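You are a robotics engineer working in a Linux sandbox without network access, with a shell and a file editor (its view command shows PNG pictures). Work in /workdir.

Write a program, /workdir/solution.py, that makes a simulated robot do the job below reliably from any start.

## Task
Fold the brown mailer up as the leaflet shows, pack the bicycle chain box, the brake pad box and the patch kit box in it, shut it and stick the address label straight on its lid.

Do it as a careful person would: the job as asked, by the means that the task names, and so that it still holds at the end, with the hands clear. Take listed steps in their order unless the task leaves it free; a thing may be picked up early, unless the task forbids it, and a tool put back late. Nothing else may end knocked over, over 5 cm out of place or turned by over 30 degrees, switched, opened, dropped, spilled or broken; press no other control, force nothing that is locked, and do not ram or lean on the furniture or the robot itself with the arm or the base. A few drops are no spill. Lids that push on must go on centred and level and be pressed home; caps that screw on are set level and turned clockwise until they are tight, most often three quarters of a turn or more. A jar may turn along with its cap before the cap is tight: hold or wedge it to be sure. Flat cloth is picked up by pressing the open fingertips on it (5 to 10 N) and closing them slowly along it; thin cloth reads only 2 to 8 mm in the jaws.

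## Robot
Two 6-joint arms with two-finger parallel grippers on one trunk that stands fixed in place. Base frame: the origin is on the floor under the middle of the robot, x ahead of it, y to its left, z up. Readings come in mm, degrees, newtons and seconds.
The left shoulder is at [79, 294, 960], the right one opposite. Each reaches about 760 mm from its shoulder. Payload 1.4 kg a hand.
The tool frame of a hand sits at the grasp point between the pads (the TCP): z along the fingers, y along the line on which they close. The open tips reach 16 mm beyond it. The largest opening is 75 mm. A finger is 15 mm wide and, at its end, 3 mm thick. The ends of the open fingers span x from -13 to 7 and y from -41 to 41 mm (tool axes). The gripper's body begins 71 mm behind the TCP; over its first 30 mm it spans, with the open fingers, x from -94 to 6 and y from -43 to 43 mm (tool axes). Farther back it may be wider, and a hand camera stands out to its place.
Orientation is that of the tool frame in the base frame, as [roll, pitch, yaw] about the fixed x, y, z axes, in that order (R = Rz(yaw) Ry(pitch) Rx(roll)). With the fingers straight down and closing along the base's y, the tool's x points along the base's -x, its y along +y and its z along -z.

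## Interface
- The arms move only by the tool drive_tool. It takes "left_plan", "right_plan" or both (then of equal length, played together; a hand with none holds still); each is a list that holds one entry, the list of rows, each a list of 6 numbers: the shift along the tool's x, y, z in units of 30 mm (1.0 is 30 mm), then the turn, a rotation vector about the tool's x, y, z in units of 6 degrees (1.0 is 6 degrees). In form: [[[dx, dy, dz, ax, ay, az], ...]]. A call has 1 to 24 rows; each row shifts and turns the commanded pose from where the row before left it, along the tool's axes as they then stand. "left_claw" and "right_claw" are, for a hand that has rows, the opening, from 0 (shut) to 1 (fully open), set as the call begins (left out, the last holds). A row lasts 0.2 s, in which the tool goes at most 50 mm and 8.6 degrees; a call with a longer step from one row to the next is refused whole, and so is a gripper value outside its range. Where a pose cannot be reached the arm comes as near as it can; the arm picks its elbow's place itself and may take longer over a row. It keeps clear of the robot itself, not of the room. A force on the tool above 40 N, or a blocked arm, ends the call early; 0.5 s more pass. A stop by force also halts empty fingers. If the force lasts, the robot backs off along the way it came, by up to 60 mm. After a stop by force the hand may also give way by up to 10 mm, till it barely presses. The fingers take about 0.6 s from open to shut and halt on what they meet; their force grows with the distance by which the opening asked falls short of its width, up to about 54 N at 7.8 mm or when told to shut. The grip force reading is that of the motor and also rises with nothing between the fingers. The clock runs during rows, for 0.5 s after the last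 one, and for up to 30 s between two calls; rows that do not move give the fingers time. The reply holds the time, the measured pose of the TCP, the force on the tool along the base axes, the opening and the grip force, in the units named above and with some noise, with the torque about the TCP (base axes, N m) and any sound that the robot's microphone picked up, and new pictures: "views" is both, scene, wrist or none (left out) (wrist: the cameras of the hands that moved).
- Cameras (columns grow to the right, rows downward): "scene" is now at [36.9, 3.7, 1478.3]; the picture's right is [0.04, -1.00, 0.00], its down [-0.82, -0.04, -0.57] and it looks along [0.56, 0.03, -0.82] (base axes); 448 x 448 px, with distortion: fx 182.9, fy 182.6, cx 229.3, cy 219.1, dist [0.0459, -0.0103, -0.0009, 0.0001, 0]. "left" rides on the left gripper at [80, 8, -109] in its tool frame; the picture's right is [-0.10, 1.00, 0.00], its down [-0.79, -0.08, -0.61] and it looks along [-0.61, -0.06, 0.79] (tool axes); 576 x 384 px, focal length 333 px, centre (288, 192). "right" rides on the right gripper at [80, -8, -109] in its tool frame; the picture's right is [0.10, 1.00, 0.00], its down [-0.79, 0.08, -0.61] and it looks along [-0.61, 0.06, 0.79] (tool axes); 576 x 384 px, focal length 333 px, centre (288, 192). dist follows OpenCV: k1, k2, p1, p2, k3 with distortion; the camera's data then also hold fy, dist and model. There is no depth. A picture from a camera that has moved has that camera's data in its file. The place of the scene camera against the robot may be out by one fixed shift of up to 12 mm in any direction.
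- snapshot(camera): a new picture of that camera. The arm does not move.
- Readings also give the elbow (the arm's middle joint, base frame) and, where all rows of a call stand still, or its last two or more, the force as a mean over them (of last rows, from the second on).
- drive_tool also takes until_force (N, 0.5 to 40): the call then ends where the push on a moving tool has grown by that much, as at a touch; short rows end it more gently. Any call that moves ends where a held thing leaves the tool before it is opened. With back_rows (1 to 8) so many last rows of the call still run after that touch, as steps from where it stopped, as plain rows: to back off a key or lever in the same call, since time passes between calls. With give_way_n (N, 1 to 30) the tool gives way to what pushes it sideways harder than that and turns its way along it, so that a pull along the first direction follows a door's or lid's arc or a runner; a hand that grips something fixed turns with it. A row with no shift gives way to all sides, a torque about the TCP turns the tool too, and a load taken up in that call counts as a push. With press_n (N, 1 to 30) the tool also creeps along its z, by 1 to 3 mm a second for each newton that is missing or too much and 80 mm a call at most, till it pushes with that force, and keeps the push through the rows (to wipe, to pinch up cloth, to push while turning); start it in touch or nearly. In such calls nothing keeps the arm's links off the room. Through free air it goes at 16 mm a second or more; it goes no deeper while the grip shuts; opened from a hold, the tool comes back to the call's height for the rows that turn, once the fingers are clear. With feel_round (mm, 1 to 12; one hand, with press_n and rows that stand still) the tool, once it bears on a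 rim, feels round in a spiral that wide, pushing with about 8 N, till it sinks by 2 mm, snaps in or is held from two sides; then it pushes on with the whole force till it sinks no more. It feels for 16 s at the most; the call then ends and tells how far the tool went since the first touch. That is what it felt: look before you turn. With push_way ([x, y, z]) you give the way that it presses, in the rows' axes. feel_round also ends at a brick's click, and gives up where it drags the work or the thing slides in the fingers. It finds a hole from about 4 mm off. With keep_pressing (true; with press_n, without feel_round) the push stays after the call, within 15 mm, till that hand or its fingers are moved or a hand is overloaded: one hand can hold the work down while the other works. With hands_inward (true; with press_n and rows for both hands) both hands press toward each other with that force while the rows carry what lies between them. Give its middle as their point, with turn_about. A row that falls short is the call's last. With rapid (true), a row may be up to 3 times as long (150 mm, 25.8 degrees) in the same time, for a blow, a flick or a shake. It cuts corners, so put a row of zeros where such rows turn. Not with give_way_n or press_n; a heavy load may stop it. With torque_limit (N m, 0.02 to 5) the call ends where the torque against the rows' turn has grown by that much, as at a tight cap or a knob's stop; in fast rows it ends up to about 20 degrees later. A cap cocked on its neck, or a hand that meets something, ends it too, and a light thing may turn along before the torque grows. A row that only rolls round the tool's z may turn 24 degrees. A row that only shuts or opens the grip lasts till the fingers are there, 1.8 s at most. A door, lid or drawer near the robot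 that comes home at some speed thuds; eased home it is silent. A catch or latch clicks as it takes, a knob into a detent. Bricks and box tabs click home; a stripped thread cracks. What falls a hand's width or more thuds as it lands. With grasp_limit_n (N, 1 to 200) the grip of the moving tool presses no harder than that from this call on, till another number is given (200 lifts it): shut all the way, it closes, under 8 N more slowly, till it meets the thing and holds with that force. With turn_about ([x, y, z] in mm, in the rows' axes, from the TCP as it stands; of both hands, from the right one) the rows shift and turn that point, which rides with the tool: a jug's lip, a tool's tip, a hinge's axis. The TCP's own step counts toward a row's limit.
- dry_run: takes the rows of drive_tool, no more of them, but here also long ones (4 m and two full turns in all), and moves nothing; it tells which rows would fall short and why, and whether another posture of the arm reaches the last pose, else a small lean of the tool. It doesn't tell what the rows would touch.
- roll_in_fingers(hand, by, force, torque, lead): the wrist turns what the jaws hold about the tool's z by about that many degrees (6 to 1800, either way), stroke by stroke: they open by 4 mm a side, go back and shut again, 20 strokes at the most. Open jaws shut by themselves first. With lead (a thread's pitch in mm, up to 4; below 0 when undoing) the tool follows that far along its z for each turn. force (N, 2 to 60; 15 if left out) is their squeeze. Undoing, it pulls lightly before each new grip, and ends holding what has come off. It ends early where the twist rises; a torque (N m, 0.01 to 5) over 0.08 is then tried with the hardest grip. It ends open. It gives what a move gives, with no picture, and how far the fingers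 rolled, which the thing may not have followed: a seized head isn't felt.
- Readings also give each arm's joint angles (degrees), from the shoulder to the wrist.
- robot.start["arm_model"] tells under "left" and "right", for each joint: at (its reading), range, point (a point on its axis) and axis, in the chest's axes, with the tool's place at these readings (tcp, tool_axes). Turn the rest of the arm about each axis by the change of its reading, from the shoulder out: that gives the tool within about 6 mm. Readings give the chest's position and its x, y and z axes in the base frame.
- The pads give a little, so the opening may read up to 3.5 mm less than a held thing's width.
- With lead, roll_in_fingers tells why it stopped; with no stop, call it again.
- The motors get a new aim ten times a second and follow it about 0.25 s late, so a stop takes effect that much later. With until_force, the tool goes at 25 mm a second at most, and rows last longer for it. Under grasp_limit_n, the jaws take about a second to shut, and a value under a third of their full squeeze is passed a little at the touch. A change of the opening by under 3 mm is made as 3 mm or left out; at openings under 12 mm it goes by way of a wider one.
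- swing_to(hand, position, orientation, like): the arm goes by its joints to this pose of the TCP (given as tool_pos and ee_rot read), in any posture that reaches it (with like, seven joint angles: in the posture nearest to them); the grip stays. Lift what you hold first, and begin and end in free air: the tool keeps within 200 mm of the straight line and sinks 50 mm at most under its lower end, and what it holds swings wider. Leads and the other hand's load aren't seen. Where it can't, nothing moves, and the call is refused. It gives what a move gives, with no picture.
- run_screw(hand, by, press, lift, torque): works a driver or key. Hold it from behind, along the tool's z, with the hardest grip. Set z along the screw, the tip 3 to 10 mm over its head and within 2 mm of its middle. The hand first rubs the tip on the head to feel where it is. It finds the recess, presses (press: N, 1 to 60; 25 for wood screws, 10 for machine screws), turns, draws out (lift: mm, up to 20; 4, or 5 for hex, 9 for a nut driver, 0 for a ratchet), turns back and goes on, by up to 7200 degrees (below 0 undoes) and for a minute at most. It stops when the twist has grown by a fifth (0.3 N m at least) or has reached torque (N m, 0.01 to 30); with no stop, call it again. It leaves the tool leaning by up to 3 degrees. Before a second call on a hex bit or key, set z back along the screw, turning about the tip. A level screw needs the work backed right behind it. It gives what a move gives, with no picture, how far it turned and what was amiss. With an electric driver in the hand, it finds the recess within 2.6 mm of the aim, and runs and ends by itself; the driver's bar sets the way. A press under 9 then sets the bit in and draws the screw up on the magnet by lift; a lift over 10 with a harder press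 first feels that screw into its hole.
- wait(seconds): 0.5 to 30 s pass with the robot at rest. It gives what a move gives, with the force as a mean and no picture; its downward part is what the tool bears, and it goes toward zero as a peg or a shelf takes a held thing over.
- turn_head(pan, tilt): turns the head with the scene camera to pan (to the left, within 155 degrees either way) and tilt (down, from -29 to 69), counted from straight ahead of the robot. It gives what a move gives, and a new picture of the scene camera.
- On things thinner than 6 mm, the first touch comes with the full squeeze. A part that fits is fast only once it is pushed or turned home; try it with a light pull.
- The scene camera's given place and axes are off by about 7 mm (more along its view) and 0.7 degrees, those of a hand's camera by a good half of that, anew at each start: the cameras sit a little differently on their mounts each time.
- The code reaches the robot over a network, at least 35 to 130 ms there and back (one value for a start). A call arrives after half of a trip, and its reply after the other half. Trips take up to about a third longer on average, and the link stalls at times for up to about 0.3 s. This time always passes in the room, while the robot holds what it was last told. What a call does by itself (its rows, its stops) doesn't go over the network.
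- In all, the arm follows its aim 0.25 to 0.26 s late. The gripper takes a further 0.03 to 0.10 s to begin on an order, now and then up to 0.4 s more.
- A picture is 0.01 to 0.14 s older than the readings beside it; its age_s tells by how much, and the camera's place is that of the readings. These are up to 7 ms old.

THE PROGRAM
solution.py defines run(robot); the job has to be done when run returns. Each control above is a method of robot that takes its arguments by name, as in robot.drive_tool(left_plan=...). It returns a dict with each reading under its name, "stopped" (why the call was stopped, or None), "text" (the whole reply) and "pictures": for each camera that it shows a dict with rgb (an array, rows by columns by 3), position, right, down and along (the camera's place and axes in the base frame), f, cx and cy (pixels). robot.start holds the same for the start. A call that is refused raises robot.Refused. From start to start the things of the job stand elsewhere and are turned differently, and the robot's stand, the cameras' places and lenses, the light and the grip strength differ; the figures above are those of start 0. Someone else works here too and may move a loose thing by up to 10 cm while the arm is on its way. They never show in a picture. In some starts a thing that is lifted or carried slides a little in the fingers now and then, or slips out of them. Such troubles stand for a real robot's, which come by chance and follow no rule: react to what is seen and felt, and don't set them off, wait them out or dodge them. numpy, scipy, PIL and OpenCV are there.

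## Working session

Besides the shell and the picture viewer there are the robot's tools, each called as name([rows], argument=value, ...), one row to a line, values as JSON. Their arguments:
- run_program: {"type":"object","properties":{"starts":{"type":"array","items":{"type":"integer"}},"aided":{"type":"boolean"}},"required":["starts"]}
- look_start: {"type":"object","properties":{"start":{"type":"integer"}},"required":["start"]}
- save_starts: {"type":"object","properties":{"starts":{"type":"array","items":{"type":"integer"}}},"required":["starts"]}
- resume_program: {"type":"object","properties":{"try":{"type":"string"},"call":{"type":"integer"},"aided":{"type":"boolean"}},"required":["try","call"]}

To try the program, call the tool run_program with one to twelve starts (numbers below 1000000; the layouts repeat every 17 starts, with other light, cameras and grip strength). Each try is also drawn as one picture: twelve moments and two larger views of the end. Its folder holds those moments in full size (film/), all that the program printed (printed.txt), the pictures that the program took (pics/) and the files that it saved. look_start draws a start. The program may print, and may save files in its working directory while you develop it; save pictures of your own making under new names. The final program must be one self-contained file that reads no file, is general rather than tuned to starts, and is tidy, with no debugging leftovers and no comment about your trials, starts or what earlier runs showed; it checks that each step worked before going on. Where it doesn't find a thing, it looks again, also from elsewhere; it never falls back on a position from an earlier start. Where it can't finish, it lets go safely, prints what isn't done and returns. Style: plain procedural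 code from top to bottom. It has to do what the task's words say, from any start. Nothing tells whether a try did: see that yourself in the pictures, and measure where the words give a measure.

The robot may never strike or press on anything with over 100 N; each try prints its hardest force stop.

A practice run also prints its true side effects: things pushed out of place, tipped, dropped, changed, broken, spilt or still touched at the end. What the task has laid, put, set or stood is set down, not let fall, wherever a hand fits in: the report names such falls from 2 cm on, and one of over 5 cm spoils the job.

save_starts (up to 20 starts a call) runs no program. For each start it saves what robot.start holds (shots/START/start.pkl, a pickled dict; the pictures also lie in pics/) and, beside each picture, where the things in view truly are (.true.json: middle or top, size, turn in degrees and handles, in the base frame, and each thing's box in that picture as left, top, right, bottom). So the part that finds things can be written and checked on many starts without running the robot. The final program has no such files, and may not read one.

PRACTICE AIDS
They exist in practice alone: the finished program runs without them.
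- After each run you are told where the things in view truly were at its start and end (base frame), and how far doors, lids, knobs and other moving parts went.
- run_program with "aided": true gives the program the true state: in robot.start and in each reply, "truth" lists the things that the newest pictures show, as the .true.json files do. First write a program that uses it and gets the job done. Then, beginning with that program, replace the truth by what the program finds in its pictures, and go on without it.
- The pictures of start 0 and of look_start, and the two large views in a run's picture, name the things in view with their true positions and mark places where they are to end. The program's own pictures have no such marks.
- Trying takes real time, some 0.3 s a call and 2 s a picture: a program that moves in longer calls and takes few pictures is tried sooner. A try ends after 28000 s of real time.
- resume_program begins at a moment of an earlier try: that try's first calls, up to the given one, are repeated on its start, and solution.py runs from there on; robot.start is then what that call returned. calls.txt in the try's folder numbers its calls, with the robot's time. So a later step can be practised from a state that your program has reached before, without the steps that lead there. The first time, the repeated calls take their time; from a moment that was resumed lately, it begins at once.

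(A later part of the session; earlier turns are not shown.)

```bash
cd /workdir; cat final/d_looking.py
```

```text
#: Looking. One Kalman filter holds the errors of both hands and of the scene camera, and the mailer's place
PARTS = {'left': slice(0, 15), 'right': slice(15, 30), 'scene': slice(30, 36)}
PLACE = slice(36, 39)
HAND_DOUBT = [.6, .8, .8, 2.5, 2.5, 2.5, .4, .4, .4, 5, 5, 6, 5, 4, 3]
WALL_STATES = [(outer, top, inner) for outer in (0, 15, 30, 45, 60, 75) for top, inner in ((0, 0), (25, 5), (54, 6), (60, 35), (65, 70))]+[(90, 83, 97)]
LID_STATES = [(0, 48), (20, 50), (38, 50), (42, 66), (52, 52), (52, 66), (66, 104), (78, 100), (90, 90)]
def forget_errors():
    S['error'] = {name: np.zeros(part.stop-part.start) for name, part in PARTS.items()}
    S['doubt'] = np.diag(np.square(HAND_DOUBT*2+[.7, .7, .7, 8, 8, 10]+[50, 50, 20.]))
def begin(robot):
    S.update(robot=robot, read=robot.start, clicks=0, things={}, packed=[], locked=set(), standing={}, shut=False, astray=set(), label='on its dispenser', askew=0., held={}, carried={}, place=None, table=np.array([250., -450, 500]), angles=dict.fromkeys(NAMES, 0.))
    S['casts'] = {name: [] for name in PARTS}
    S['command'] = {hand: read_pose(hand) for hand in HANDS}
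    S['load'] = {hand: np.zeros((0, 3)) for hand in HANDS}
    forget_errors()
def camera_pose(shot, error):
    """The true axes and place of the camera that took a shot, given its errors."""
    if shot['camera'] == 'scene': return np.array([shot['right'], shot['down'], shot['along']]).T@turn(error[:3]), shot['position']+error[3:]
    p, R = truly(shot['camera'], shot['arms'][shot['camera']][0], error); eye, axes = CAMERA_MOUNT[shot['camera']]
    return R@axes@turn(error[6:9]), p+R@(eye+error[9:12])
def shoot(camera):
    picture = S['robot'].snapshot(camera=camera)['pictures'][camera]
    return dict(picture, camera=camera, arms={hand: (read_pose(hand), width_of(hand)) for hand in HANDS})
def view_of(shot):
    parts = []
    for hand, (pose, width) in shot['arms'].items():
        p, R = truly(hand, pose); parts += arm_parts(hand, (p, R), width)+[(p+S['load'][hand]@R.T, 2)]
    view = make_view(shot, *camera_pose(shot, S['error'][shot['camera']]), parts, S['casts'][shot['camera']]); ignore_floor(view, S['table'][0])
    view['pixel'] = norm([*((420, 50) if S['place'] is None else S['place'][:2]), TABLE]-view['eye'])/view['f']
    return view
def observe(views, place, angles, place_doubt, angle_doubt, spans=(9, 6, 4, 3), least=.6):
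    """Fits the mailer, starting from place and angles, and takes a good fit into the filter. Returns the share found and the samples."""
    doubt = S['doubt'].copy(); jump = place-S['place']; jump[2] = wrap(jump[2])
    doubt[PLACE, PLACE] += np.diag(np.square(place_doubt)+(norm(jump[:2]) > 8)*jump**2)
    slopes = np.zeros((20+6*len(views), 39)); slopes[:3, PLACE] = np.eye(3); noise = [1e-3]*3+[max(angle_doubt[name], .01) for name in NAMES]
    for i, view in enumerate(views):
        error = S['error'][view['camera']]; noise += [.02]*3+[.1]*3 if view['camera'] == 'scene' else [.3]*3+[.8]*3
        for j, e in enumerate(np.eye(len(error))):
            R, eye = camera_pose(view, error+.05*e); slopes[20+6*i:26+6*i, PARTS[view['camera']].start+j] = np.r_[turn_of(view['R'].T@R), eye-view['eye']]/.05
    prior = slopes@doubt@slopes.T+np.diag(np.square(noise)); rest = np.r_[[angles[name] for name in NAMES], np.zeros(6*len(views))]; mean = np.r_[place-jump, rest]
    x, covariance, share, count = fit_mailer(views, np.r_[place, rest], mean, prior, spans)
    if share >= least:
        gain = doubt@slopes.T@np.linalg.inv(prior); change = gain@(x-mean); S['doubt'] = doubt+gain@(covariance-prior)@gain.T
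        S['place'] = np.array([x[0], x[1], wrap(x[2]+90)-90]); S['angles'] = dict(zip(NAMES, x[3:20]))
        for name, part in PARTS.items(): S['error'][name] = S['error'][name]+change[part]
    return share, count
def loose_creases():
    """The creases that no locked side wall or shut lid holds fast."""
    if S['shut']: return []
    fast = [hand+' '+part for hand in S['locked'] for part in ('outer', 'top', 'inner', 'front ear', 'back ear')]+['front', 'back']*(len(S['locked']) == 2)
    return [name for name in NAMES if name not in fast]
def doubts(fold, tilt=0.): return {**dict.fromkeys(NAMES, 0.), **dict.fromkeys(loose_creases(), fold), 'floor': tilt}
def search_table(view):
    """The place on the whole table at which the mailer fits a view best."""
    front, right, left = S['table']; seeds = []
    def score(place): return likeness([view], place, S['angles'])
    for yaw in range(-260, 90, 20): seeds.append(max(((x, y, yaw) for x in np.arange(front+60, front+330, 45) for y in np.arange(right+200, left-150, 45)), key=score))
    return max((search_place([view], seed, S['angles'], (16, 8, 4, 2)) for seed in seeds), key=score)
def find_mailer():
    """Searches for the mailer with the scene camera, the hands out of the way."""
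    for aside in (0, 1, 2):
        for hand in HANDS:
            if aside: travel(hand, moved(PARK[hand], np.array([-20*aside, 25*aside*SIDE[hand], 50*aside])))
            else: park(hand)
        shot = shoot('scene'); S['table'] = table_edges(view_of(shot)); view = view_of(shot); S['place'] = search_table(view)
        share = observe([view], S['place'], S['angles'], (40, 40, 20), doubts(.5), least=.35)[0]; LOG('found', S['place'], S['table'], share)
        if share >= .35: return
    require(False, 'the mailer was not found')
def viewpoint(hand, target, yaw, pitch, roll, distance):
    """A pose whose camera sees the target beside the fingers. The hand leans and turns more where it needs the room."""
    options = []; blocks = fixed_blocks(); other = other_arm(hand)
    for aside in (0, 15, 30, 45):
        for more in (0, 5, 10, 15, 20, 25, 30, -5, -10, -15, -20):
            R = rot_z(-SIDE[hand]*(yaw+aside))@rot_y(-pitch-more)@rot_x(SIDE[hand]*roll)@DOWN
            p = target-R@(unit([-.42, 0, .9])*distance+CAMERA_MOUNT[hand][0]); pose = (np.array([p[0], p[1], max(p[2], target[2]+60)]), R); arm = beads(hand, pose, 75)
            options.append((min(reach(hand, pose), distance_to(blocks, *arm)/5, gap_between(arm, other)/4), pose))
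            if options[-1][0] >= 6: return pose
    return max(options, key=lambda option: option[0])[1]
def fit_camera_mount(hand, shots):
    """Finds where a camera sits on its hand from where it sees the fingertips."""
    tips = [(shot, find_tips(shot, hand, shot['arms'][hand][1])) for shot in shots]; tips = [(shot, found) for shot, found in tips if found is not None]; eye, R = CAMERA_MOUNT[hand]
    def misses(x):
        seen = [project(dict(shot, R=R@turn(x[:3]), eye=eye+x[3:]), tip_corners(shot['arms'][hand][1]))-found for shot, found in tips]
        return np.r_[np.ravel(seen)/.8, x/HAND_DOUBT[6:12]]
    fit = least_squares(misses, np.zeros(6), loss='soft_l1'); part = slice(PARTS[hand].start+6, PARTS[hand].start+12)
    S['error'][hand][6:12] = fit.x; S['doubt'][part, part] = np.linalg.inv(fit.jac.T@fit.jac); LOG('mount', hand, [int(shot['arms'][hand][1]) for shot, found in tips], fit.x, abs(fit.fun).max())
def calibrate():
    """Learns each arm's errors from pictures of the flat blank in varied postures. Returns whether enough of them fitted."""
    shots = []
    for hand in HANDS:
        for yaw, pitch, roll, distance, claw in ((0, 5, 0, 350, 75), (75, 5, 0, 330, 0), (10, 15, -30, 330, 75), (45, 25, 15, 320, 0), (0, 35, 0, 260, 75), (0, 20, -42, 250, 0), (90, 35, 10, 270, 40)):
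            travel(hand, viewpoint(hand, spot(hand, (0, 15, 0)), yaw, pitch, roll, distance)); grip(hand, claw, 3); shots.append(shoot(hand))
        park(hand); fit_camera_mount(hand, [shot for shot in shots if shot['camera'] == hand])
    doubt = S['doubt'].copy(); first = S['place']; shots.append(shoot('scene'))
    for _ in range(2):
        S['doubt'] = doubt.copy(); S['place'] = first; good = []
        for shot in shots:
            view = view_of(shot)
            for steps in ((), (8, 4, 2), (32, 16, 8, 4, 2)):
                place = search_place([view], S['place'], S['angles'], steps)
                if observe([view], place, dict.fromkeys(NAMES, 0.), (.1, .1, .05), doubts(.3), (20, 14, 9, 6, 4, 3), .72)[0] >= .72:
                    good.append(shot['camera'])
                    break
    S['table'] = table_edges(view_of(shots[-1])); LOG('table', S['table']); LOG('errors', len(good), *S['error'].values(), S['place'])
    return min(good.count(hand) for hand in HANDS) >= 3
def begun(name):
    """Whether the job has got far enough for this crease to have been folded."""
    hand, _, part = name.partition(' ')
    if part.endswith('ear'): return not blank()
    if part in ('outer', 'top', 'inner'): return hand in S['standing']
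    return name in ('floor', 'front', 'back') or len(S['packed']) == len(BOXES)
def search_folds(views, place, angles, expected, names, steps):
    """The place and the angles of the named folds that explain the views best, searched from these."""
    for hand in HANDS:
        if hand+' outer' in names and begun(hand+' outer'):
            trials = [angles]+[{**angles, hand+' outer': outer, hand+' top': top, hand+' inner': inner} for outer, top, inner in WALL_STATES]
            angles = max(trials, key=lambda trial: likeness(views, place, trial)+3*(trial is angles))
    for offsets, among in ((np.arange(-120, 121, 12), list(filter(begun, names))), (np.array([-16, -8, -4, 4, 8, 16]), names)):
        angles = search_angles(views, place, angles, expected, among, offsets); place = search_place(views, place, angles, steps)
    return place, angles
def read_mailer(views, changed):
    """Measures place and fold angles in the views, starting from what was seen last and from the changes that are expected."""
    expected = {**S['angles'], **changed}; guesses = [expected, S['angles']]
    names = [name for name in loose_creases() if (name in changed or not S['held']) and (name != 'floor' or expected['floor'] > 1)]
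    if 'lid' in names and min(expected[hand+' wing'] for hand in HANDS) > 60: guesses += [{**expected, 'lid': lid, 'tuck': tuck} for lid, tuck in LID_STATES]
    starts = [(search_place(views, S['place'], angles, (2,) if S['held'] else (32, 16, 8, 4, 2)), angles) for angles in guesses]; starts.sort(key=lambda start: -likeness(views, *start))
    def fitted(found, least): return observe(views, *found, (10, 10, 5), {**doubts(6., 6.*('floor' in names)), 'lid': 3*('lid' in loose_creases())}, least=least)[0]
    if S['held']:
        moving = search_folds(views, *starts[0], expected, names, (1,)); staying = search_folds(views, S['place'], starts[0][1], expected, names, ())
        return fitted(max(moving, staying, key=lambda found: fitted(found, np.inf)), .6)
    searched = [search_folds(views, *start, expected, names, (4, 2, 1)) for start in starts[:1+len(starts)//4]]
    return fitted(max(searched, key=lambda found: likeness(views, *found)), .6)
def overlook(hand, yaw):
    """A view of the whole mailer or, while the other hand holds it, of this hand's half."""
    if OTHER[hand] in S['held']: return viewpoint(hand, spot(hand, (100, -5, 20)), yaw, 24, 0, 300)
    return viewpoint(hand, spot(hand, (0, 15, 40)), yaw, 12, 0, 340)
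def look(expected=None, hands=HANDS):
    """Measures the mailer with the cameras of these hands; expected names the fold angles that should have changed."""
    for attempt in range(3):
        before = S['angles']; S['angles'] = {**before, **(expected or {})}; shots = []
        for hand in hands:
            for yaw in (75, 10) if len(hands) == 1 else (50, 0) if hand == 'right' and begun('lid') else (50,):
                travel(hand, overlook(hand, yaw-15*attempt), 0); shots.append(shoot(hand))
            park(hand)
        S['angles'] = before; aimed = S['place']; share = read_mailer([view_of(shot) for shot in shots], expected or {}); LOG('look', share)
        if share >= .6 and norm((S['place']-aimed)[:2]) < 60: return
        if share >= .6: expected = None
        elif len(hands) == 2: find_mailer()
    require(False, 'the mailer could not be measured')
def sighted(hand, shift=1.):
    """Refines from close by where the hand is against the mailer, by about shift. False if the mailer has clearly moved."""
    view = view_of(shoot(hand)); share, count = observe([view], S['place'], S['angles'], (shift, shift, shift/2), doubts(2., 2.*(S['angles']['floor'] > 1)), (int(10+2*shift), 9, 6, 4, 3), .65); LOG('sight', hand, share, count)
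    if share >= .65: return True
    better = search_place([view], S['place'], S['angles'], (24, 12, 6)); here, there = [likeness([view], place, S['angles'], False)*100/view['pixel']**2 for place in (S['place'], better)]; LOG('@@gain', hand, (there-here)/2000, norm((better-S['place'])[:2]))
    return there < here+6000 or norm((better-S['place'])[:2]) < 15
def sight(hand, shift=1.): require(sighted(hand, shift), 'the mailer is not where it was seen')
def table_grid(z, round_place=None):
    front, right, left = S['table']
    if round_place is None: return grid(np.arange(front-10, front+470, 4.), np.arange(right, left-10, 4.), z)
    return grid(*[round_place[i]+np.arange(-150, 151, 4.) for i in (0, 1)], z)
def spot_thing(name, view, round_place=None):
    if name == 'label': return spot_label(view, LABEL_SIZE, table_grid(LABEL_HEIGHT, round_place))
    return spot_box(view, *BOXES[name], table_grid(TABLE+15, round_place))
def nearer_hand(place): return 'left' if place[1] > 40 else 'right'
def keep_thing(name, place): S['things'][name] = np.array([place[0], place[1], wrap(place[2]+90, 180)-90])
def find_things(names):
    """Finds the boxes or the label roughly, from more and more places until all are seen well."""
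    park(*HANDS); best = dict.fromkeys(names, .33); sweeps = [(hand, (x, y*SIDE[hand], TABLE)) for x, y in ((400, 360), (540, 300), (340, 200), (560, 100), (520, 440)) for hand in HANDS]
    for hand, target in [('scene', None), ('left', None), ('right', None)]+sweeps:
        unsure = [name for name in names if best[name] < (.7 if name == 'label' else .58)]
        if not unsure: return
        if target: travel(hand, viewpoint(hand, np.array(target), 0, 5, 0, 380), 0)
        view = view_of(shoot(hand))
        for name in unsure:
            place, share = spot_thing(name, view)
            if share > best[name]: best[name] = share; keep_thing(name, place)
        if target: park(hand)
        LOG('things', hand, list(best.values()))
    require(min(best.values()) > .33, 'not found: '+', '.join(name for name in names if best[name] <= .33))
def look_at(hand, name):
    """Measures a box or the label from close by."""
    for attempt, (yaw, distance) in enumerate(((0, 290), (25, 330), (0, 310), (-25, 330), (10, 350))):
        if attempt == 2: find_things([name])
        place = S['things'][name]; height = LABEL_HEIGHT if name == 'label' else TABLE+15; heading = -SIDE[hand]*atan(place[1]-300*SIDE[hand], place[0]-60)
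        travel(hand, viewpoint(hand, np.array([*place[:2], height]), heading+yaw, 15 if name == 'label' else 0, 0, distance), 0)
        seen, share = spot_thing(name, view_of(shoot(hand)), place); LOG('look at', name, seen, share)
        if share > (.6 if name == 'label' else .4): keep_thing(name, seen)
        if share > (.75 if name == 'label' else .6) and norm((seen-place)[:2]) < 45: return S['things'][name]
    require(False, 'the '+name+' could not be measured')
```

```bash
cd /workdir; cat final/f_sides.py final/j_main.py
```

```text
#: The side walls: outer wall, top strip and inner wall, whose tab locks in a slot of the floor
ROLL = ((89, 78, 36), (89, 95, 35), (89, 112, 35), (89, 126, 36), (89, 138, 39), (89, 149, 42), (90, 158, 42))
LEVERING = ((6, 3, 0), (11, 4, .1), (13.5, 6, .3), (16, 8, .55), (18, 10, .8), (20, 11, 1), (22, 12, 1.2))
def side_angles(hand): return [S['angles'][hand+' '+part] for part in ('outer', 'top', 'inner')]
def expect_side(hand, *angles): expect(dict(zip([hand+' '+part for part in ('outer', 'top', 'inner')], angles)))
def creased(hand): return sum(side_angles(hand)[1:]) > 38
def looks_shut(hand):
    outer, top, inner = side_angles(hand)
    return outer > 76 and top+inner > 155
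def lock_in(hand):
    S['locked'].add(hand); expect_side(hand, 90, 88, 92); expect({hand+' front ear': 90, hand+' back ear': 90})
    if len(S['locked']) == 2: expect({'front': 90, 'back': 90})
def catch_side(hand, force=6.):
    """Lifts the flat flap's edge by friction, so that it stays far enough off the table for a fingertip."""
    R = side_hand(hand, 6.5, 32); tip = finger(hand, R, 50, X)+5*X; pivot = np.array([147, -18, 0.])
    def ray(a): return rising('side', a)
    def arc(a, r): return put(hand, pivot+r*ray(a), R, tip)
    def push(a, r, load): return pushing(hand, arc(a, r), way(hand, load), tip)
    def polar():
        x, _, z = got(hand, tip)-pivot
        return atan(z, x), math.hypot(x, z)
    travel(hand, moved(arc(0, 67), 40*Z), 50); sight(hand)
    go(hand, moved(arc(0, 67), 6*Z), push(0, 67, -2*Z), step=8, rest=1)
    go(hand, push(0, 59, -X-2*Z), push(0, 59, -.6*force*X-2*Z), step=6, rest=1)
    go(hand, push(0, polar()[1], -force*X-2*Z), step=6, rest=1)
    for nudge in range(12):
        a, r = polar(); LOG('@@catch', hand, tip, a, r); harder = 1+.08*max(0, nudge-4)
        if a > 40: break
        go(hand, push(max(a, 0)+(9 if a < 5 else 13 if a < 20 else 10), r, harder*(-force*ray(a+3)+min(2.4, .7+a/22)*ray(a+90))), step=5)
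    LOG('@caught', hand, tip); pause(1.5)
    go(hand, push(a-10, r, -.7*force*ray(a-10)), push(a-20, r, -.4*force*ray(a-20)), arc(a-27, r), arc(a-32, r+20), put(hand, (235, -18, 60), R, tip), step=7)
    expect_side(hand, 0, 6, 6)
def edge_of(hand):
    """Where the side flap's free edge is."""
    outer, top, inner = side_angles(hand)
    return CREASES['side']+55.2*rising('side', outer)+6.7*rising('side', outer+top)+53.5*rising('side', outer+top+inner)
def forking(hand, x, z, out, width, down=0.):
    """The outer fingertip of the parted jaws at this place by the side flap, bearing down with this force."""
    R = side_hand(hand, out); tip = finger(hand, R, width, X)
    return pushing(hand, put(hand, (x, 6, z), R, tip), way(hand, (-.3*down, 0, -down)), tip)
def crease_side(hand):
    """Takes the flap between the parted fingers and turns them upright. One fingertip holds the outer wall down, so the top crease bends."""
    x, _, z = edge_of(hand); width = float(np.clip(.74*z-.67*(x-144)+22, 40, 75)); inside = forking(hand, 146, 6, 48, width)
    travel(hand, forking(hand, 215, 45, 40, width), width); sight(hand); go(hand, forking(hand, 215, 14, 46, width), step=12); settle(hand, forking(hand, 214, 9, 46, width)); offset = sag(hand)*[1, 1, .6]
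    go(hand, *[moved(forking(hand, x, 5, 47, width), offset) for x in (211, 190)], step=6, rest=1); LOG('@under', hand, finger(hand, aim_of(hand)[1], width, X))
    track(hand, forking(hand, 168, 6, 48, width), inside, step=7, limit=7); arrive(hand, inside, 2, 2, limit=7); LOG('@in', hand, finger(hand, aim_of(hand)[1], width, X))
    for width in np.arange(18, width-5, 11)[::-1]: track(hand, forking(hand, 146, 6, 48, width), claw=width, limit=7)
    go(hand, *[forking(hand, 146, 5, out, 18, down) for out, down in ((36, 3), (22, 5), (8, 7), (-8, 7))], step=6, twist=4, rest=2); LOG('@creased', hand, finger(hand, aim_of(hand)[1], width, X)); pause(2)
    go(hand, *[forking(hand, 147, 5, out, 18, down) for out, down in ((6, 5), (22, 3), (36, 0))], step=8, twist=5); grip(hand, 45, 2); withdraw(hand, 80)
    look({hand+' outer': 0, hand+' top': 54, hand+' inner': 6}, (hand,))
def raise_side(hand):
    """Lifts the outer wall with one finger of the open hand, the flap swinging past the other."""
    def under(r, a, width=75):
        R = side_hand(hand, np.interp(a, [14, 72], [50, 58])-(75-width)/3)
        return put(hand, CREASES['side']+r*rising('side', a), R, finger(hand, R, width, X))
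    first = max(3, side_angles(hand)[0]-22); start = under(72 if first < 10 else 50, first)
    travel(hand, backed(start, 75), 75); sight(hand); go(hand, start, step=12, rest=1)
    if first < 10: track(hand, under(60, 3), under(51, 5), limit=8); arrive(hand, under(51, 5), 2, 2, limit=8)
    track(hand, *[under(r, a) for r, a in ((48.5, 14), (47.5, 26), (46, 42), (43.5, 58)) if a > first], step=7, limit=10)
    track(hand, under(41, 72), under(41, 83), limit=8); arrive(hand, under(41, 83), 2, 2, limit=8)
    track(hand, under(40, 84, 62), claw=62, rest=1, limit=8); LOG('@up', hand)
def rolling(hand, outer, fold, depth):
    """The pose and opening with one fingertip on the outer wall and one on the inner, depth mm past the top."""
    outside = CREASES['side']+38*rising('side', outer)+3.2*rising('side', outer-90)
    inside = CREASES['side']+55.2*rising('side', outer)+6.7*rising('side', outer+fold/2)+depth*rising('side', outer+fold)+3.2*rising('side', outer+fold-90)
    outside[2] = min(outside[2], inside[2]); span = inside-outside; width = norm(span)-3.4; R = side_hand(hand, atan(span[2], -span[0]), 40)
    return put(hand, outside+3*Y, R, finger(hand, R, width, X)), width
def roll_side(hand, stages):
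    for stage in stages:
        pose, width = rolling(hand, *stage); track(hand, pose, claw=width, rest=1, limit=9)
    LOG('@rolled', hand); require(tip_of(hand)[2] < (pose[0]+pose[1]@TIP)[2]+12, 'the fingers are caught on top of the side wall')
def ear_top(hand, wall):
    """The middle of a folded ear's upper edge."""
    upright = np.clip(S['angles'][wall], 55, 90); fold = S['angles'][hand+' '+wall+' ear']
    return CREASES[wall]+86.5*X+48.7*rising(wall, upright)+25*(cos(fold)*X+sin(fold)*rising(wall, upright+90))
def draw_walls(hand):
    """Presses on both ears of this side and closes the jaws a little, which draws the front and back walls upright."""
    R = leaning(hand, 90, 15, 1); front, back = ear_top(hand, 'front'), ear_top(hand, 'back'); x, y, _ = (front+back)/2; first = float(np.clip(back[1]-front[1], 62, 75))
    def on_ears(inward, y, z, force=0, pull=0): return pushing(hand, put(hand, (x-inward, y, z), R), way(hand, -force*(Z+.07*X)-pull*Y))
    relax(OTHER[hand]); release(hand, 65)
    for aside in (0, 5, -5):
        go(hand, on_ears(-8, y, 85), claw=first, rest=1); sight(hand, 3); go(hand, on_ears(aside, y, 70), rest=1); settle(hand, on_ears(aside, y, 66)); offset = sag(hand)*[1, 1, 0]
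        go(hand, moved(on_ears(aside, y, 55), offset), moved(on_ears(aside+2, y, 54, 18), offset), step=7, rest=1); LOG('@@ears', hand, y, first)
        if got(hand)[2] > 42: break
        relax(hand); go(hand, moved(aim_of(hand), (80-got(hand)[2])*Z), step=12)
    require(got(hand)[2] > 42, 'the fingers missed the ears')
    for share in (.4, .75, 1): go(hand, moved(on_ears(aside+2+8*share, y*(1-share), 54-4*share, 18), offset), claw=first+(46-first)*share, rest=1)
    for pull in (1.5, 3, 4.5, 6, 7.5):
        if got(hand)[1] > 1.5: go(hand, moved(on_ears(aside+10, 0, 50, 18, pull), offset), step=5, rest=1); LOG('@@pulled', hand, pull)
    S['held'][hand] = pose_of(hand); LOG('@drawn', hand)
def levering(hand, lean, force, torque):
    """The parted jaws over a double wall, leaning inward, bearing down and twisting further."""
    R = side_hand(hand, -lean, 40); tip = finger(hand, R, 16, -X)
    return pushing(hand, put(hand, (min(79, 72.5+lean/2), 5, 27), R, tip), -force*Z, tip, torque*cross(Z, way(hand, -X)))
def lock_side(hand):
    """Leans the jaws inward over the double wall. One fingertip then presses the inner wall out and rolls it down until its tab clicks in.

    A click does not count while the jaws are jammed on the wall, since they may then lift the tab out again."""
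    holder = OTHER[hand]; clicks = S['clicks']
    def stop_holding(): relax(holder); S['held'].pop(holder); withdraw(holder, 80); park(holder)
    if holder in S['locked']: relax(hand); stop_holding()
    go(hand, levering(hand, 0, 0, 0), claw=16, step=4, rest=3); LOG('@closed', hand)
    if holder in S['held']: stop_holding()
    for _ in range(2):
        for stage in LEVERING:
            go(hand, levering(hand, *stage), step=4, twist=2, rest=2); LOG('@@lever', hand, stage[0], S['read'][hand+'_gripper_force'])
            if S['read'][hand+'_gripper_force'] > 41: break
            if S['clicks'] > clicks: return lock_in(hand)
        clicks = S['clicks']; go(hand, levering(hand, 12, 6, 0), levering(hand, 2, 2, 0), step=5, twist=3, rest=1); LOG('@unlevered', hand)
        if S['clicks'] > clicks: return lock_in(hand)
def leave_side(hand):
    """Takes the fingers off a side wall. One that is not locked springs open between them."""
    relax(hand); grip(hand, 32 if hand in S['locked'] else 75, 4); LOG('@leaving', hand); withdraw(hand, 65)
    if hand not in S['locked']: expect_side(hand, 65, 65, 70)
def straddle(hand):
    """Lowers the parted fingers over a double wall that stands shut but is not locked."""
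    pose = rolling(hand, 90, 178, 41)[0]
    travel(hand, backed(pose, 85), 34); sight(hand); go(hand, backed(pose, 66)); settle(hand, backed(pose, 66)); go(hand, pose, step=10, rest=1)
def crease_top(hand):
    for _ in range(3):
        if creased(hand): return
        if edge_of(hand)[2] < 24: catch_side(hand)
        crease_side(hand)
    require(creased(hand), 'the top of the side wall did not bend')
def roll_in(hand, standing):
    """Brings a side wall up and over its ears, unless it stands so already, and locks it."""
    holder = OTHER[hand]
    if standing: straddle(hand)
    else: raise_side(hand); roll_side(hand, ROLL[:3]); expect_side(hand, 90, 74, 34)
    if holder in S['locked']: go(holder, pushing(holder, S['held'][holder], -11*Z), step=10)
    else: draw_walls(holder)
    if not standing: roll_side(hand, ROLL[3:])
    expect_side(hand, 90, 75, 100); lock_side(hand)
def fold_side(hand):
    """A side wall counts as locked when its tab has clicked. One that stands shut is levered and pressed a few more times before it counts without that."""
    holder = OTHER[hand]; bring_to(S['stages']['work'], 25, 7); standing = looks_shut(hand); hold_floor(holder); clicks = S['clicks']
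    if not standing: S['standing'][hand] = 0; crease_top(hand)
    try: roll_in(hand, standing)
    finally: leave_side(hand)
    park(hand); look()
    if hand in S['locked'] or looks_shut(hand):
        S['standing'][hand] += 1+2*(S['clicks'] > clicks); clicks = S['clicks']; seat_side(hand)
        if S['clicks'] > clicks or S['standing'][hand] >= 4: lock_in(hand)
        elif hand not in S['locked']: look()
def seat_side(hand):
    """Presses on a double wall's top, the fingertips' width across it, so that its tab goes fully home."""
    def above(z): return put(hand, (85, -6, z), leaning(hand, 90, 5, 3))
    travel(hand, above(85), 0); sight(hand); go(hand, above(68), rest=1); settle(hand, above(66)); offset = sag(hand)*[1, 1, 0]; go(hand, moved(above(60), offset), step=6)
    for force in (6, 12, 18):
        if got(hand)[2] > 51: go(hand, moved(pushing(hand, above(57), -force*Z), offset), step=6, rest=2)
    LOG('@seated', hand); relax(hand); go(hand, moved(aim_of(hand), 45*Z), step=10); park(hand)
#: The job
def choose_stages():
    """Chooses the places at which the mailer is worked on, within both arms' reach and clear of what stands round it."""
    blocks = fixed_blocks()[1:]; place = S['place']
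    def lying(place): return min(18, distance_to(blocks, [*place[:2], TABLE]+EDGE_POINT@rot_z(place[2]).T))
    def working(place):
        S['place'] = place; poses = [(hand, pose) for hand in HANDS for pose in (forking(hand, 215, 14, 47, 40), behind_ear(hand, 'back', 80, -24, 55), behind_ear(hand, 'back', 80, 60, 36))]
        return min(16, *[distance_to(blocks, *beads(hand, pose, 40)) for hand, pose in poses])
    flat = max(np.array([(372, y, -90.) for y in (42, 50, 58)]), key=lying); work = max(np.array([(410, y, -91.) for y in (76, 86, 66, 96, 56, 46, 36)]), key=working)
    S['stages'] = {'flat': flat, 'stood': np.array([385, 50, -67.]), 'over': np.array([412, 70, -68.]), 'work': work}; S['place'] = place; LOG('stages', flat, work)
    S['open mailer'] = [block(work, (186, 108, 58)), block(work, (290, 110, 220), offset=90)]
def next_step():
    """The first thing that is still to do, as its description, a function and its arguments; None when all is done."""
    angles = S['angles']; unlocked = [hand for hand in HANDS[::-1] if hand not in S['locked']]
    for name in in_the_way() if unlocked else []: return 'moving the '+name+' aside', clear_away, name
    if blank(): return 'raising the front and back walls', raise_walls
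    if len(unlocked) == 2 and all(len(open_ears(hand)) == 2 for hand in HANDS):
        if angles['back'] < 68: return 'folding the back wall', fold_back
        if angles['front'] < 70: return 'folding the front wall', fold_front
    for hand in unlocked:
        if open_ears(hand): return 'folding the '+hand+' ears', fold_ears, hand
    for hand in unlocked: return 'folding the '+hand+' side wall', fold_side, hand
    for name in BOXES:
        if name not in S['packed']: return 'packing the '+name, pack, name
    if 25 < lid_lean() < 60: return 'opening the lid again', open_lid
    if lid_lean() < 60:
        for hand in HANDS[::-1]:
            if angles[hand+' wing'] < 80: return 'folding the '+hand+' wing', fold_wing, hand
        if angles['tuck'] < 38: return 'bending the tuck flap', bend_tuck
    if not S['shut']: return 'shutting the lid', shut_lid
    return {'on its dispenser': ('taking the label', take_label), 'in the hand': ('laying the label on', lay_label), 'on the lid': ('smoothing the label', smooth_label)}.get(S['label'])
def let_go(hands=HANDS):
    """Frees both hands from whatever they touch, the one that holds the mailer down last, and moves them out of the way."""
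    for hand in sorted(hands, key=lambda hand: hand in S['held']):
        if hand in S['astray']:
            with suppress(S['robot'].Refused): set_command(hand, read_pose(hand))
        if norm(pose_of(hand)[0]-PARK[hand][0]) > 30 and tip_of(hand)[2] < TABLE+200:
            if hand in S['carried'] and holds(hand, S['carried'][hand]): put_away(hand)
            open_hand(hand, min(75, width_of(hand)+14*(width_of(hand) > 1))); away = backed(aim_of(hand), 50)
            if reach(hand, away) > 0: go(hand, away, step=12)
        S['load'][hand] = np.zeros((0, 3)); S['carried'].pop(hand, None)
    S['held'].clear(); park(*hands)
def recover():
    """Lets go and measures the mailer anew."""
    for attempts_left in (3, 2, 1, 0):
        try:
            let_go(HANDS[::1 if attempts_left % 2 else -1]); look()
            return
        except Exception as trouble:
            LOG('TROUBLE', 'recovering', trouble); require(attempts_left, str(trouble))
def prepare():
    park(*HANDS)
    for attempts_left, tilt in ((2, 58), (1, 52), (0, 62)):
        S['read'] = S['robot'].turn_head(pan=0, tilt=tilt); find_mailer()
        if calibrate(): break
        require(attempts_left, 'the cameras could not be calibrated on the blank'); forget_errors()
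    find_things([*BOXES, 'label']); look_at('right', 'label'); park('right'); choose_stages()
def work(last=None):
    tries = {}
    while step := next_step():
        what, action, *arguments = step; tries[what] = tries.get(what, 0)+1; LOG('STEP', what)
        if last and what.startswith(last): return
        require(tries[what] <= D.get('tries', 6)+3*what.startswith(('moving', 'packing')), what+' did not succeed')
        try: action(*arguments)
        except Exception as trouble:
            print('Trouble while '+what+':', trouble); LOG('TROUBLE', trouble); recover()
def unfinished():
    left = ['the mailer is not folded up']*(len(S['locked']) < 2)+['the '+name+' is not packed' for name in BOXES if name not in S['packed']]
    return left+['the lid is not shut']*(not S['shut'])+['the label is not stuck on']*(S['label'] != 'stuck on')+['the label is not straight']*int(S['askew'] > 5)
def run(robot):
    begin(robot)
    try:
        prepare(); work()
    except Exception as trouble:
        print('Stopping:', trouble); LOG('GAVE UP', trouble)
    try: let_go()
    except Exception as trouble:
        print('The hands could not be moved clear:', trouble)
    print('Not done: '+'; '.join(unfinished()) if unfinished() else 'The mailer is packed, shut and labelled.')
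```

```bash
cd /workdir; cat final/g_boxes.py final/h_lid.py
```

```text
#: The three boxes. Each has a place in the mailer, the hand's lean there, and the leans along the box with which it may be taken for that
STOWAGE = {'bicycle chain box': ((0, 12, 18), (90, 12, 15), (12, 6, 18)), 'brake pad box': ((-27, 4, 32), (0, 0, 40), (40, 44)), 'patch kit box': ((27, 4, 32), (0, 0, 40), (40, 44))}
ANY_LEAN = (0, 10, 20, 30, 40)
def footprint(name, place): return block(place, BOXES[name][1])[1]+rectangle(BOXES[name][1], 5)[0]@rot_z(place[2]).T
def grasp_for(hand, name, place, leans, blocks):
    """The roomiest pose with the jaws across a box, and its lean; None if there is none."""
    width = BOXES[name][1][1]+24; best = (3, None)
    for lean in leans:
        for yaw in (place[2], place[2]+180):
            pose = with_tip(np.array([place[0], place[1], TABLE+9]), rot_z(yaw)@rot_y(-lean)@DOWN); room = min(reach(hand, pose), reach(hand, moved(pose, 50*Z)), 10)
            if room > best[0]: room = min(room, distance_to(blocks, *beads(hand, moved(pose, 6*Z), width))-3)-lean/100
            if room > best[0]: best = (room, (pose, lean))
    return best[1]
def holds(hand, name): return abs(width_of(hand)-BOXES[name][1][1]+1.5) < 4
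def pick(hand, name, pose):
    length, width, height = BOXES[name][1]
    travel(hand, moved(pose, 45*Z), width+24); view = view_of(shoot(hand)); seen, share = fit_block(view, S['things'][name], BOXES[name][1], TABLE, box_contrast(view, BOXES[name][0]), True); LOG('look at', name, seen, share)
    require(share > .62, 'the '+name+' is not where it was seen')
    pose = moved(pose, (seen-S['things'][name])*[1, 1, 0]); keep_thing(name, seen); go(hand, moved(pose, 25*Z)); settle(hand, moved(pose, 25*Z))
    go(hand, moved(pose, sag(hand)), step=10, rest=1); grip(hand, 0, 6, grasp_limit_n=14); LOG('picked', name, width_of(hand), pose_of(hand)[0]-pose[0])
    require(holds(hand, name), 'the '+name+' is not between the fingers')
    outline = footprint(name, S['things'].pop(name)); S['load'][hand] = (np.vstack([outline-Z*height/2, outline+Z*height/2])-pose[0])@pose[1]; S['carried'][hand] = name
    go(hand, moved(pose, 35*Z), step=12)
def open_hand(hand, claw):
    relax(hand); grip(hand, claw, 3); S['load'][hand] = np.zeros((0, 3)); S['carried'].pop(hand, None)
def set_down(hand, name, place, pose):
    travel(hand, moved(pose, 35*Z)); require(holds(hand, name), 'the '+name+' slipped out')
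    go(hand, moved(pose, 18*Z)); settle(hand, moved(pose, 18*Z)); go(hand, moved(pose, sag(hand)*[1, 1, .5]-2*Z), step=8, rest=1)
    open_hand(hand, BOXES[name][1][1]+24); keep_thing(name, place); go(hand, moved(pose, 50*Z))
def put_away(hand):
    """Sets the box in the hand down on a free part of the table."""
    name = S['carried'][hand]; lean = math.degrees(math.acos(-pose_of(hand)[1][2, 2])); S['things'][name] = np.array([420, 300*SIDE[hand], 0.])
    goal = free_place(hand, name, lean, [spot(hand, 0*Z)]); S['things'].pop(name)
    if goal: set_down(hand, name, *goal)
def pull(hand, name):
    """Draws a box that is too far to grasp toward the shoulder with a fingertip on its top."""
    place = S['things'][name]; toward = unit([80-place[0], 300*SIDE[hand]-place[1], 0]); top = np.array([*place[:2], TABLE+BOXES[name][1][2]])
    options = [with_tip(top, rot_z(atan(-toward[1], -toward[0]))@rot_y(-lean)@DOWN, TIP_EDGE) for lean in (28, 36, 44, 52)]; pose = max(options, key=lambda pose: min(6, reach(hand, moved(pose, 30*Z))))
    room = dispenser_blocks()+box_blocks(name)+mailer_blocks(); ways = [length*rot_z(aside)@toward for length in (90, 60, 35) for aside in (0, 25, -25, 50, -50)]
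    shift = max(ways, key=lambda shift: min(12, distance_to(room, footprint(name, place+shift)-Z*8))); end = moved(pose, shift)
    travel(hand, moved(pose, 30*Z), 0); go(hand, moved(pose, 12*Z)); settle(hand, moved(pose, 12*Z))
    go(hand, pose, pushing(hand, pose, -6*Z), *[pushing(hand, moved(pose, shift*share), 3.5*unit(shift)-6*Z) for share in (.1, 1)], pushing(hand, end, -6*Z), end, moved(end, 50*Z), step=8)
    keep_thing(name, place+shift)
def free_place(hand, name, lean, keep_out):
    """A free place to set a box down with this lean: if possible one from which it can be taken for packing."""
    front, right, left = S['table']; blocks = surroundings(name); now = S['things'][name]
    places = [np.array([x, y*SIDE[hand], yaw]) for x in np.arange(front+50, 680, 20) for y in np.arange(100, 520, 20) for yaw in (0, 30, -30, 60, -60, 90) if right+55 < y*SIDE[hand] < left-55]
    places.sort(key=lambda place: norm((place-now)[:2])+.5*abs(place[2]))
    def free(place):
        outline = footprint(name, place)
        return outline[:, 0].min() > front+8 and distance_to([block(place, BOXES[name][1])], keep_out) > 20 and distance_to(blocks[1:], outline-8*Z) > 22
    for leans in (STOWAGE[name][2], (lean,)):
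        for place in filter(free, places):
            grasp = grasp_for(hand, name, place, (lean,), blocks)
            if grasp and grasp_for(hand, name, place, leans, fixed_blocks()+box_blocks(name)+S['open mailer']): return place, grasp[0]
    return None
def shift_box(hand, name, keep_out):
    """Moves a box to a better place, or at least nearer."""
    for leans in (ANY_LEAN[:2], ANY_LEAN[2:3], ANY_LEAN[3:]):
        grasp = grasp_for(hand, name, S['things'][name], leans, surroundings(name)); goal = grasp and free_place(hand, name, grasp[1], keep_out)
        if goal:
            LOG('shift', name, S['things'][name], grasp[1], goal[0]); pick(hand, name, grasp[0]); set_down(hand, name, *goal)
            return
    LOG('pull', name, S['things'][name]); pull(hand, name)
def work_area():
    """Points on the parts of the table that the mailer and the fingertips pass over from now on."""
    stages = S['stages']; flat = blank(); lying = EDGE_POINT[abs(EDGE_POINT[:, 1]) < 110]
    places = [S['place'], stages['flat'], stages['stood'], stages['over'], stages['work']] if flat else [S['place'], stages['work']]
    fingers = grid(np.arange(-300, 301, 20.), np.arange(-90, 51, 20.), 0).reshape(-1, 3); patches = [(stages['work'], fingers)]+[(stages['flat'], grid([-210, -185, -160, -140], [85, 110, 130], 0).reshape(-1, 3))]*flat
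    for a, b in zip(places, places[1:]):
        change = np.array([*(b-a)[:2], wrap(b[2]-a[2])])
        patches += [(a+change*share, (EDGE_POINT if b is stages['flat'] else lying)[::3]) for share in np.linspace(0, 1, 2+int(abs(change[2])/10+norm(change[:2])/40))]
    return np.vstack([[*place[:2], TABLE+9]+points@rot_z(place[2]).T for place, points in patches])
def in_the_way(): return [name for name in BOXES if name in S['things'] and distance_to([block(S['things'][name], BOXES[name][1])], work_area()) < 2]
def clear_away(name):
    hand = nearer_hand(S['things'][name]); look_at(hand, name)
    if name in in_the_way(): shift_box(hand, name, work_area())
    park(hand)
def overhang(hand, name):
    """Looks into the mailer. Returns how far a box juts over its walls or into the wings' way, as a shift in the room; None if it is not there."""
    channel, size = BOXES[name]; top = CARD+size[2]+20*(STOWAGE[name][0][2] > 25); points = grid(np.arange(-130, 131, 2.), np.arange(-90, 91, 2.), top)
    travel(hand, viewpoint(hand, spot('right', STOWAGE[name][0]), 10, 0, 0, 300), 0); shot = shoot(hand); read_mailer([view_of(shot)], {}); view = view_of(shot)
    coloured = sample(tint(view, channel)*view['open'], project(view, spot('right', 0*Z)+points@axes_for('right').T)) > .6
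    points = points[cv2.erode(coloured.astype(np.uint8), np.ones((2, 2))) > 0]
    if (abs(points[:, :2]) < [80, 48]).all(1).sum() < 40: return None
    low, high = np.percentile(points, (1, 99), axis=0); LOG('extent', name, len(points), low[:2], high[:2]); inside = np.array([66, 51, 99])
    return way('right', (high-inside).clip(0)+(low+inside).clip(None, 0))
def stow(hand, name):
    """Lowers a box into the mailer. Where it comes to lean on a wall, it is taken again and moved off that wall."""
    point, lean, _ = STOWAGE[name]; back = 10 if point[2] < 25 else 6; width = BOXES[name][1][1]
    def above(forward, z): return put(hand, (-SIDE[hand]*point[0], point[1]+forward, z), leaning(hand, *lean))
    def leave(): LOG('@down', hand); open_hand(hand, width+7); go(hand, backed(aim_of(hand), 25), above(-back-10, 100), step=12)
    for attempts_left in (1, 0):
        travel(hand, above(-45, 105)); go(hand, above(-back, 82)); settle(hand, above(-back, 82)); offset = sag(hand)
        require(holds(hand, name), 'the '+name+' slipped out')
        if sighted(hand):
            go(hand, moved(above(-back/2, (point[2]+82)/2), offset*[1, 1, .5]), moved(above(0, point[2]), offset*[1, 1, .3]), step=8, rest=1)
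            if got(hand)[2] < point[2]+13: break
        LOG('@kept', hand); go(hand, moved(above(-back, 82), offset), above(-45, 115), step=12); require(attempts_left, 'the '+name+' did not go down into the mailer')
        park(hand); look(hands=(OTHER[hand],))
    leave()
    for _ in range(3):
        jut = overhang(hand, name)
        if jut is None or norm(jut) < 1: return jut is not None
        travel(hand, above(-back-10, 100), width+12); go(hand, above(-back, 82)); settle(hand, above(-back, 82)); pose = above(0, point[2]+9)
        go(hand, pose, step=8, rest=1); grip(hand, 0, 6, grasp_limit_n=10); go(hand, moved(pose, -jut-9*unit(jut)), step=5, rest=2); leave()
    return True
def pack(name):
    bring_to(S['stages']['work'], 25, 7)
    if name not in S['things']:
        if overhang('left', name) is not None: return S['packed'].append(name)
        find_things([name])
    hand = nearer_hand(S['things'][name]); place = look_at(hand, name); grasp = grasp_for(hand, name, place, STOWAGE[name][2], surroundings(name))
    if grasp is None:
        shift_box(hand, name, [spot(hand, 0*Z)]); park(hand)
        return
    pick(hand, name, grasp[0])
    if stow(hand, name): S['packed'].append(name)
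    park(hand); look()
#: The lid: its wings, its tuck flap, and shutting it. Leans are counted from upright toward the front
WING_LEANS = [(0, 0, 55, 9), (60, 0, 55, 7), (100, -20, 52, 15), (135, -32, 45, 32), (165, -40, 32, 48)]
STEERING = ((38, 64, 9, 38), (43, 80, 13, 37), (48, 95, 18, 36), (53, 107, 24, 34), (57, 114, 28, 33), (62, 113, 30, 31), (67, 108, 30, 27))
LOWERING = ((68, 28, 18, 41), (75, 24, 10, 46), (82, 22, 10, 50), (88, 22, 10, 50))
def leant(a): return np.array([0, -sin(a), cos(a)])
def lid_lean(): return S['angles']['back']+S['angles']['lid']-90
def lid_crease(): return CREASES['back']+54.8*rising('back', S['angles']['back'])
def fold_wing(hand):
    def behind(a):
        lean = lid_lean(); inward = leant(lean+90); outside = sin(a)*X-cos(a)*inward; R = lean_from(WING_LEANS, hand, a)
        return put(hand, lid_crease()+77*X+43.7*leant(lean)+36*(cos(a)*X+sin(a)*inward)+(4*cos(a)-.8)*inward+1.5*outside, R, nose(hand, R, -outside))
    bring_to(S['stages']['work'], 18, 7); hold_wall(OTHER[hand]); first = min(S['angles'][hand+' wing']-30, 30)
    travel(hand, backed(behind(first), 50), 0); sight(hand); go(hand, behind(first), step=12); settle(hand, behind(first))
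    for a in np.arange(160, first+20, -15)[::-1]:
        track(hand, behind(a), step=6, limit=10); arrive(hand, behind(a), 4, 2, limit=10)
    arrive(hand, behind(160), 2); LOG('@wing', hand); pause(2)
    ease(hand, *[behind(a) for a in (135, 110, 85)], step=10); go(hand, behind(65), backed(behind(65), 55))
    expect({hand+' wing': 92}); park(hand); leave_wall(OTHER[hand]); look()
def bend_tuck():
    """Pinches the tuck flap near its crease and bends it forward."""
    hand = 'right'; most = 86; rest = S['angles']['tuck']
    def pinching(a):
        along = leant(lid_lean()+a)
        return put(hand, lid_crease()+28*X+95*leant(lid_lean())+9*along, facing(hand, -along-X, X))
    bring_to(S['stages']['work'], 14, 5); hold_wall('left'); travel(hand, backed(pinching(rest), 70), 50); sight(hand); settle(hand, backed(pinching(rest), 70))
    go(hand, pinching(rest), step=12); settle(hand, pinching(rest)); grip(hand, 0, 5, grasp_limit_n=25)
    track(hand, *[pinching(a) for a in np.linspace(rest, most, 8)[1:]], twist=6, limit=6); arrive(hand, pinching(most), 2, 2, limit=6); LOG('@tuck', hand); pause(2)
    ease(hand, pinching(most-15), pinching(.56*most), twist=6, rest=1); relax(hand); grip(hand, 30, 3); withdraw(hand, 65)
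    expect({'tuck': 48}); park(hand); leave_wall('left'); look()
def open_lid():
    """Pushes a lid that has sprung back wide open by the edge of its tuck flap, so that it can be shut anew."""
    hand = 'right'; R = leaning(hand, 90, 20, 32); rest = lid_lean()
    def at_edge(lean, gap=0): return put(hand, lid_crease()+95*leant(lean)+49*leant(lean+S['angles']['tuck'])-gap*Y, R, finger(hand, R, 15, Y)-20*Z)
    hold_top('left'); travel(hand, backed(at_edge(rest, 25), 42), 0); sight(hand); go(hand, at_edge(rest, 25), step=12); settle(hand, at_edge(rest, 25)); go(hand, moved(at_edge(rest, 5), sag(hand)), step=8)
    for lean in np.linspace(rest, -32, 8)[1:]: track(hand, at_edge(lean), step=7, limit=7); LOG('@opening', hand)
    arrive(hand, at_edge(-32), 2, 2, limit=7); LOG('@opened', hand); pause(2)
    ease(hand, *[at_edge(lean) for lean in (-20, -8, 4)], step=8); go(hand, at_edge(10, 20), backed(at_edge(10, 20), 50))
    expect({'lid': -5}); park(hand); leave_top('left'); park('left'); look()
def hold_top(hand):
    """Presses on the top of a side wall, clear of the closing lid."""
    R = side_hand(hand, 24, 20); tip = finger(hand, R, 2.6, X)+6*X
    def above(z): return put(hand, (85, -8, z), R, tip)
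    travel(hand, above(80), 0); sight(hand); go(hand, above(64), rest=1); settle(hand, above(63))
    go(hand, pushing(hand, moved(above(58), sag(hand)*[1, 1, 0]), -3*Z, tip), step=3, rest=2)
    go(hand, pushing(hand, pose_of(hand), -18*Z, tip), step=6, rest=2); S['held'][hand] = moved(above(60), way(hand, 2*X)); LOG('@on top', hand, tip)
def leave_top(hand):
    pose = S['held'].pop(hand); go(hand, pose, backed(pose, 60), step=12)
def behind_lid(hand, lean, below, slant, width):
    """The rear fingertip on the lid, this far below the tuck's crease. Returns the pose and the opening."""
    R = facing(hand, -cos(38)*leant(slant)-sin(38)*X, X); point = lid_crease()+12*X+(95-below)*leant(lean)+3.2*leant(lean-90)
    return put(hand, point, R, finger(hand, R, width, leant(slant-90))+5*X), width
def astride(hand, lean, tuck, below, along):
    """The same with the front fingertip on the tuck flap, which it bends to the angle tuck."""
    span = along*leant(lean+tuck)+3.2*leant(lean+tuck-90)+below*leant(lean)-3.2*leant(lean-90)
    return behind_lid(hand, lean, below, atan(-span[2], -span[1]), norm(span)-3.4)
def watch(hand, lean, tuck):
    """Measures with the working hand's camera where the mailer has slid to, and checks that the lid and the tuck flap are near these angles."""
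    view = view_of(shoot(hand)); angles = S['angles']; trials = [{**angles, 'lid': lean+90-angles['back']+a, 'tuck': tuck+b} for a in (-8, -4, 0, 4) for b in (-8, 0, 8, 16)]
    best = max(trials, key=lambda trial: likeness([view], S['place'], trial))
    share = observe([view], S['place'], best, (3, 3, 2), {**doubts(1.), 'lid': 5, 'tuck': 8, hand+' wing': 3}, (16, 12, 9, 6, 4, 3), .55)[0]; LOG('watch', lean, share, got(hand), lid_lean(), S['angles']['tuck'])
    require(tuck > 90 or share > .55 and lid_lean() > lean-9, 'the lid does not follow the fingers')
def push_lid(hand, last, stage):
    """Moves on from one pose and opening to the next, and returns that."""
    (pose, width), (goal, opening) = last, stage; count = int(abs(opening-width)/9)+1
    for share in np.arange(1, count+1)/count: track(hand, between(pose, goal, share), claw=width+(opening-width)*share, step=7, limit=9)
    arrive(hand, goal, 2.5, 2, limit=9); LOG('@shut', hand)
    return stage
def approach_lid(hand, lean, below, slant, width):
    travel(hand, moved(behind_lid(hand, lean, below, slant, width)[0], way(hand, (35, 0, 42))), width); sight(hand)
    stage = behind_lid(hand, lean, below, slant, width); go(hand, stage[0], step=12); settle(hand, stage[0])
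    return stage
def tuck_in(hand):
    """Lowers the lid with one finger while the other steers the tuck flap in behind the front wall. Returns the last pose and opening."""
    rest = lid_lean(); tuck = S['angles']['tuck']; level = float(np.clip(87-tuck, 36, 50)); hold_top(OTHER[hand]); stage = approach_lid(hand, rest-8, 12, -10, 75)
    for lean in np.arange(level-2, rest-4, -10)[::-1]: stage = push_lid(hand, stage, behind_lid(hand, lean, 11-lean/13, -12-lean/7, 75))
    watch(hand, level-5, tuck); stage = push_lid(hand, stage, behind_lid(hand, level, 8, -18, 46))
    for lean, bend, below, along in STEERING:
        stage = push_lid(hand, stage, astride(hand, max(lean, level), bend, below, along))
        if lean < 55: watch(hand, max(lean, level), max(bend, tuck))
    leave_top(OTHER[hand])
    return stage
def shut_lid():
    """Puts the tuck flap in, unless it is in already, and presses the lid home."""
    hand = 'right'; rest = lid_lean()
    if rest < 60: bring_to(S['stages']['work'], 16, 6); stage = tuck_in(hand)
    else: stage = approach_lid(hand, rest-8, *LOWERING[-1][1:])
    for lowered in LOWERING:
        if lowered[0] > rest: stage = push_lid(hand, stage, behind_lid(hand, *lowered))
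    pose = behind_lid(hand, 90, *LOWERING[-1][1:])[0]; go(hand, pushing(hand, pose, -7*Z), step=5, rest=4); LOG('@home', hand); go(hand, pose, moved(pose, 12*Z), step=4, rest=2); go(hand, moved(pose, 70*Z), step=8)
    expect({'lid': 51, 'tuck': 57}); park(hand, OTHER[hand]); look({'lid': 90, 'tuck': 90}); S['shut'] = lid_lean() > 89
```

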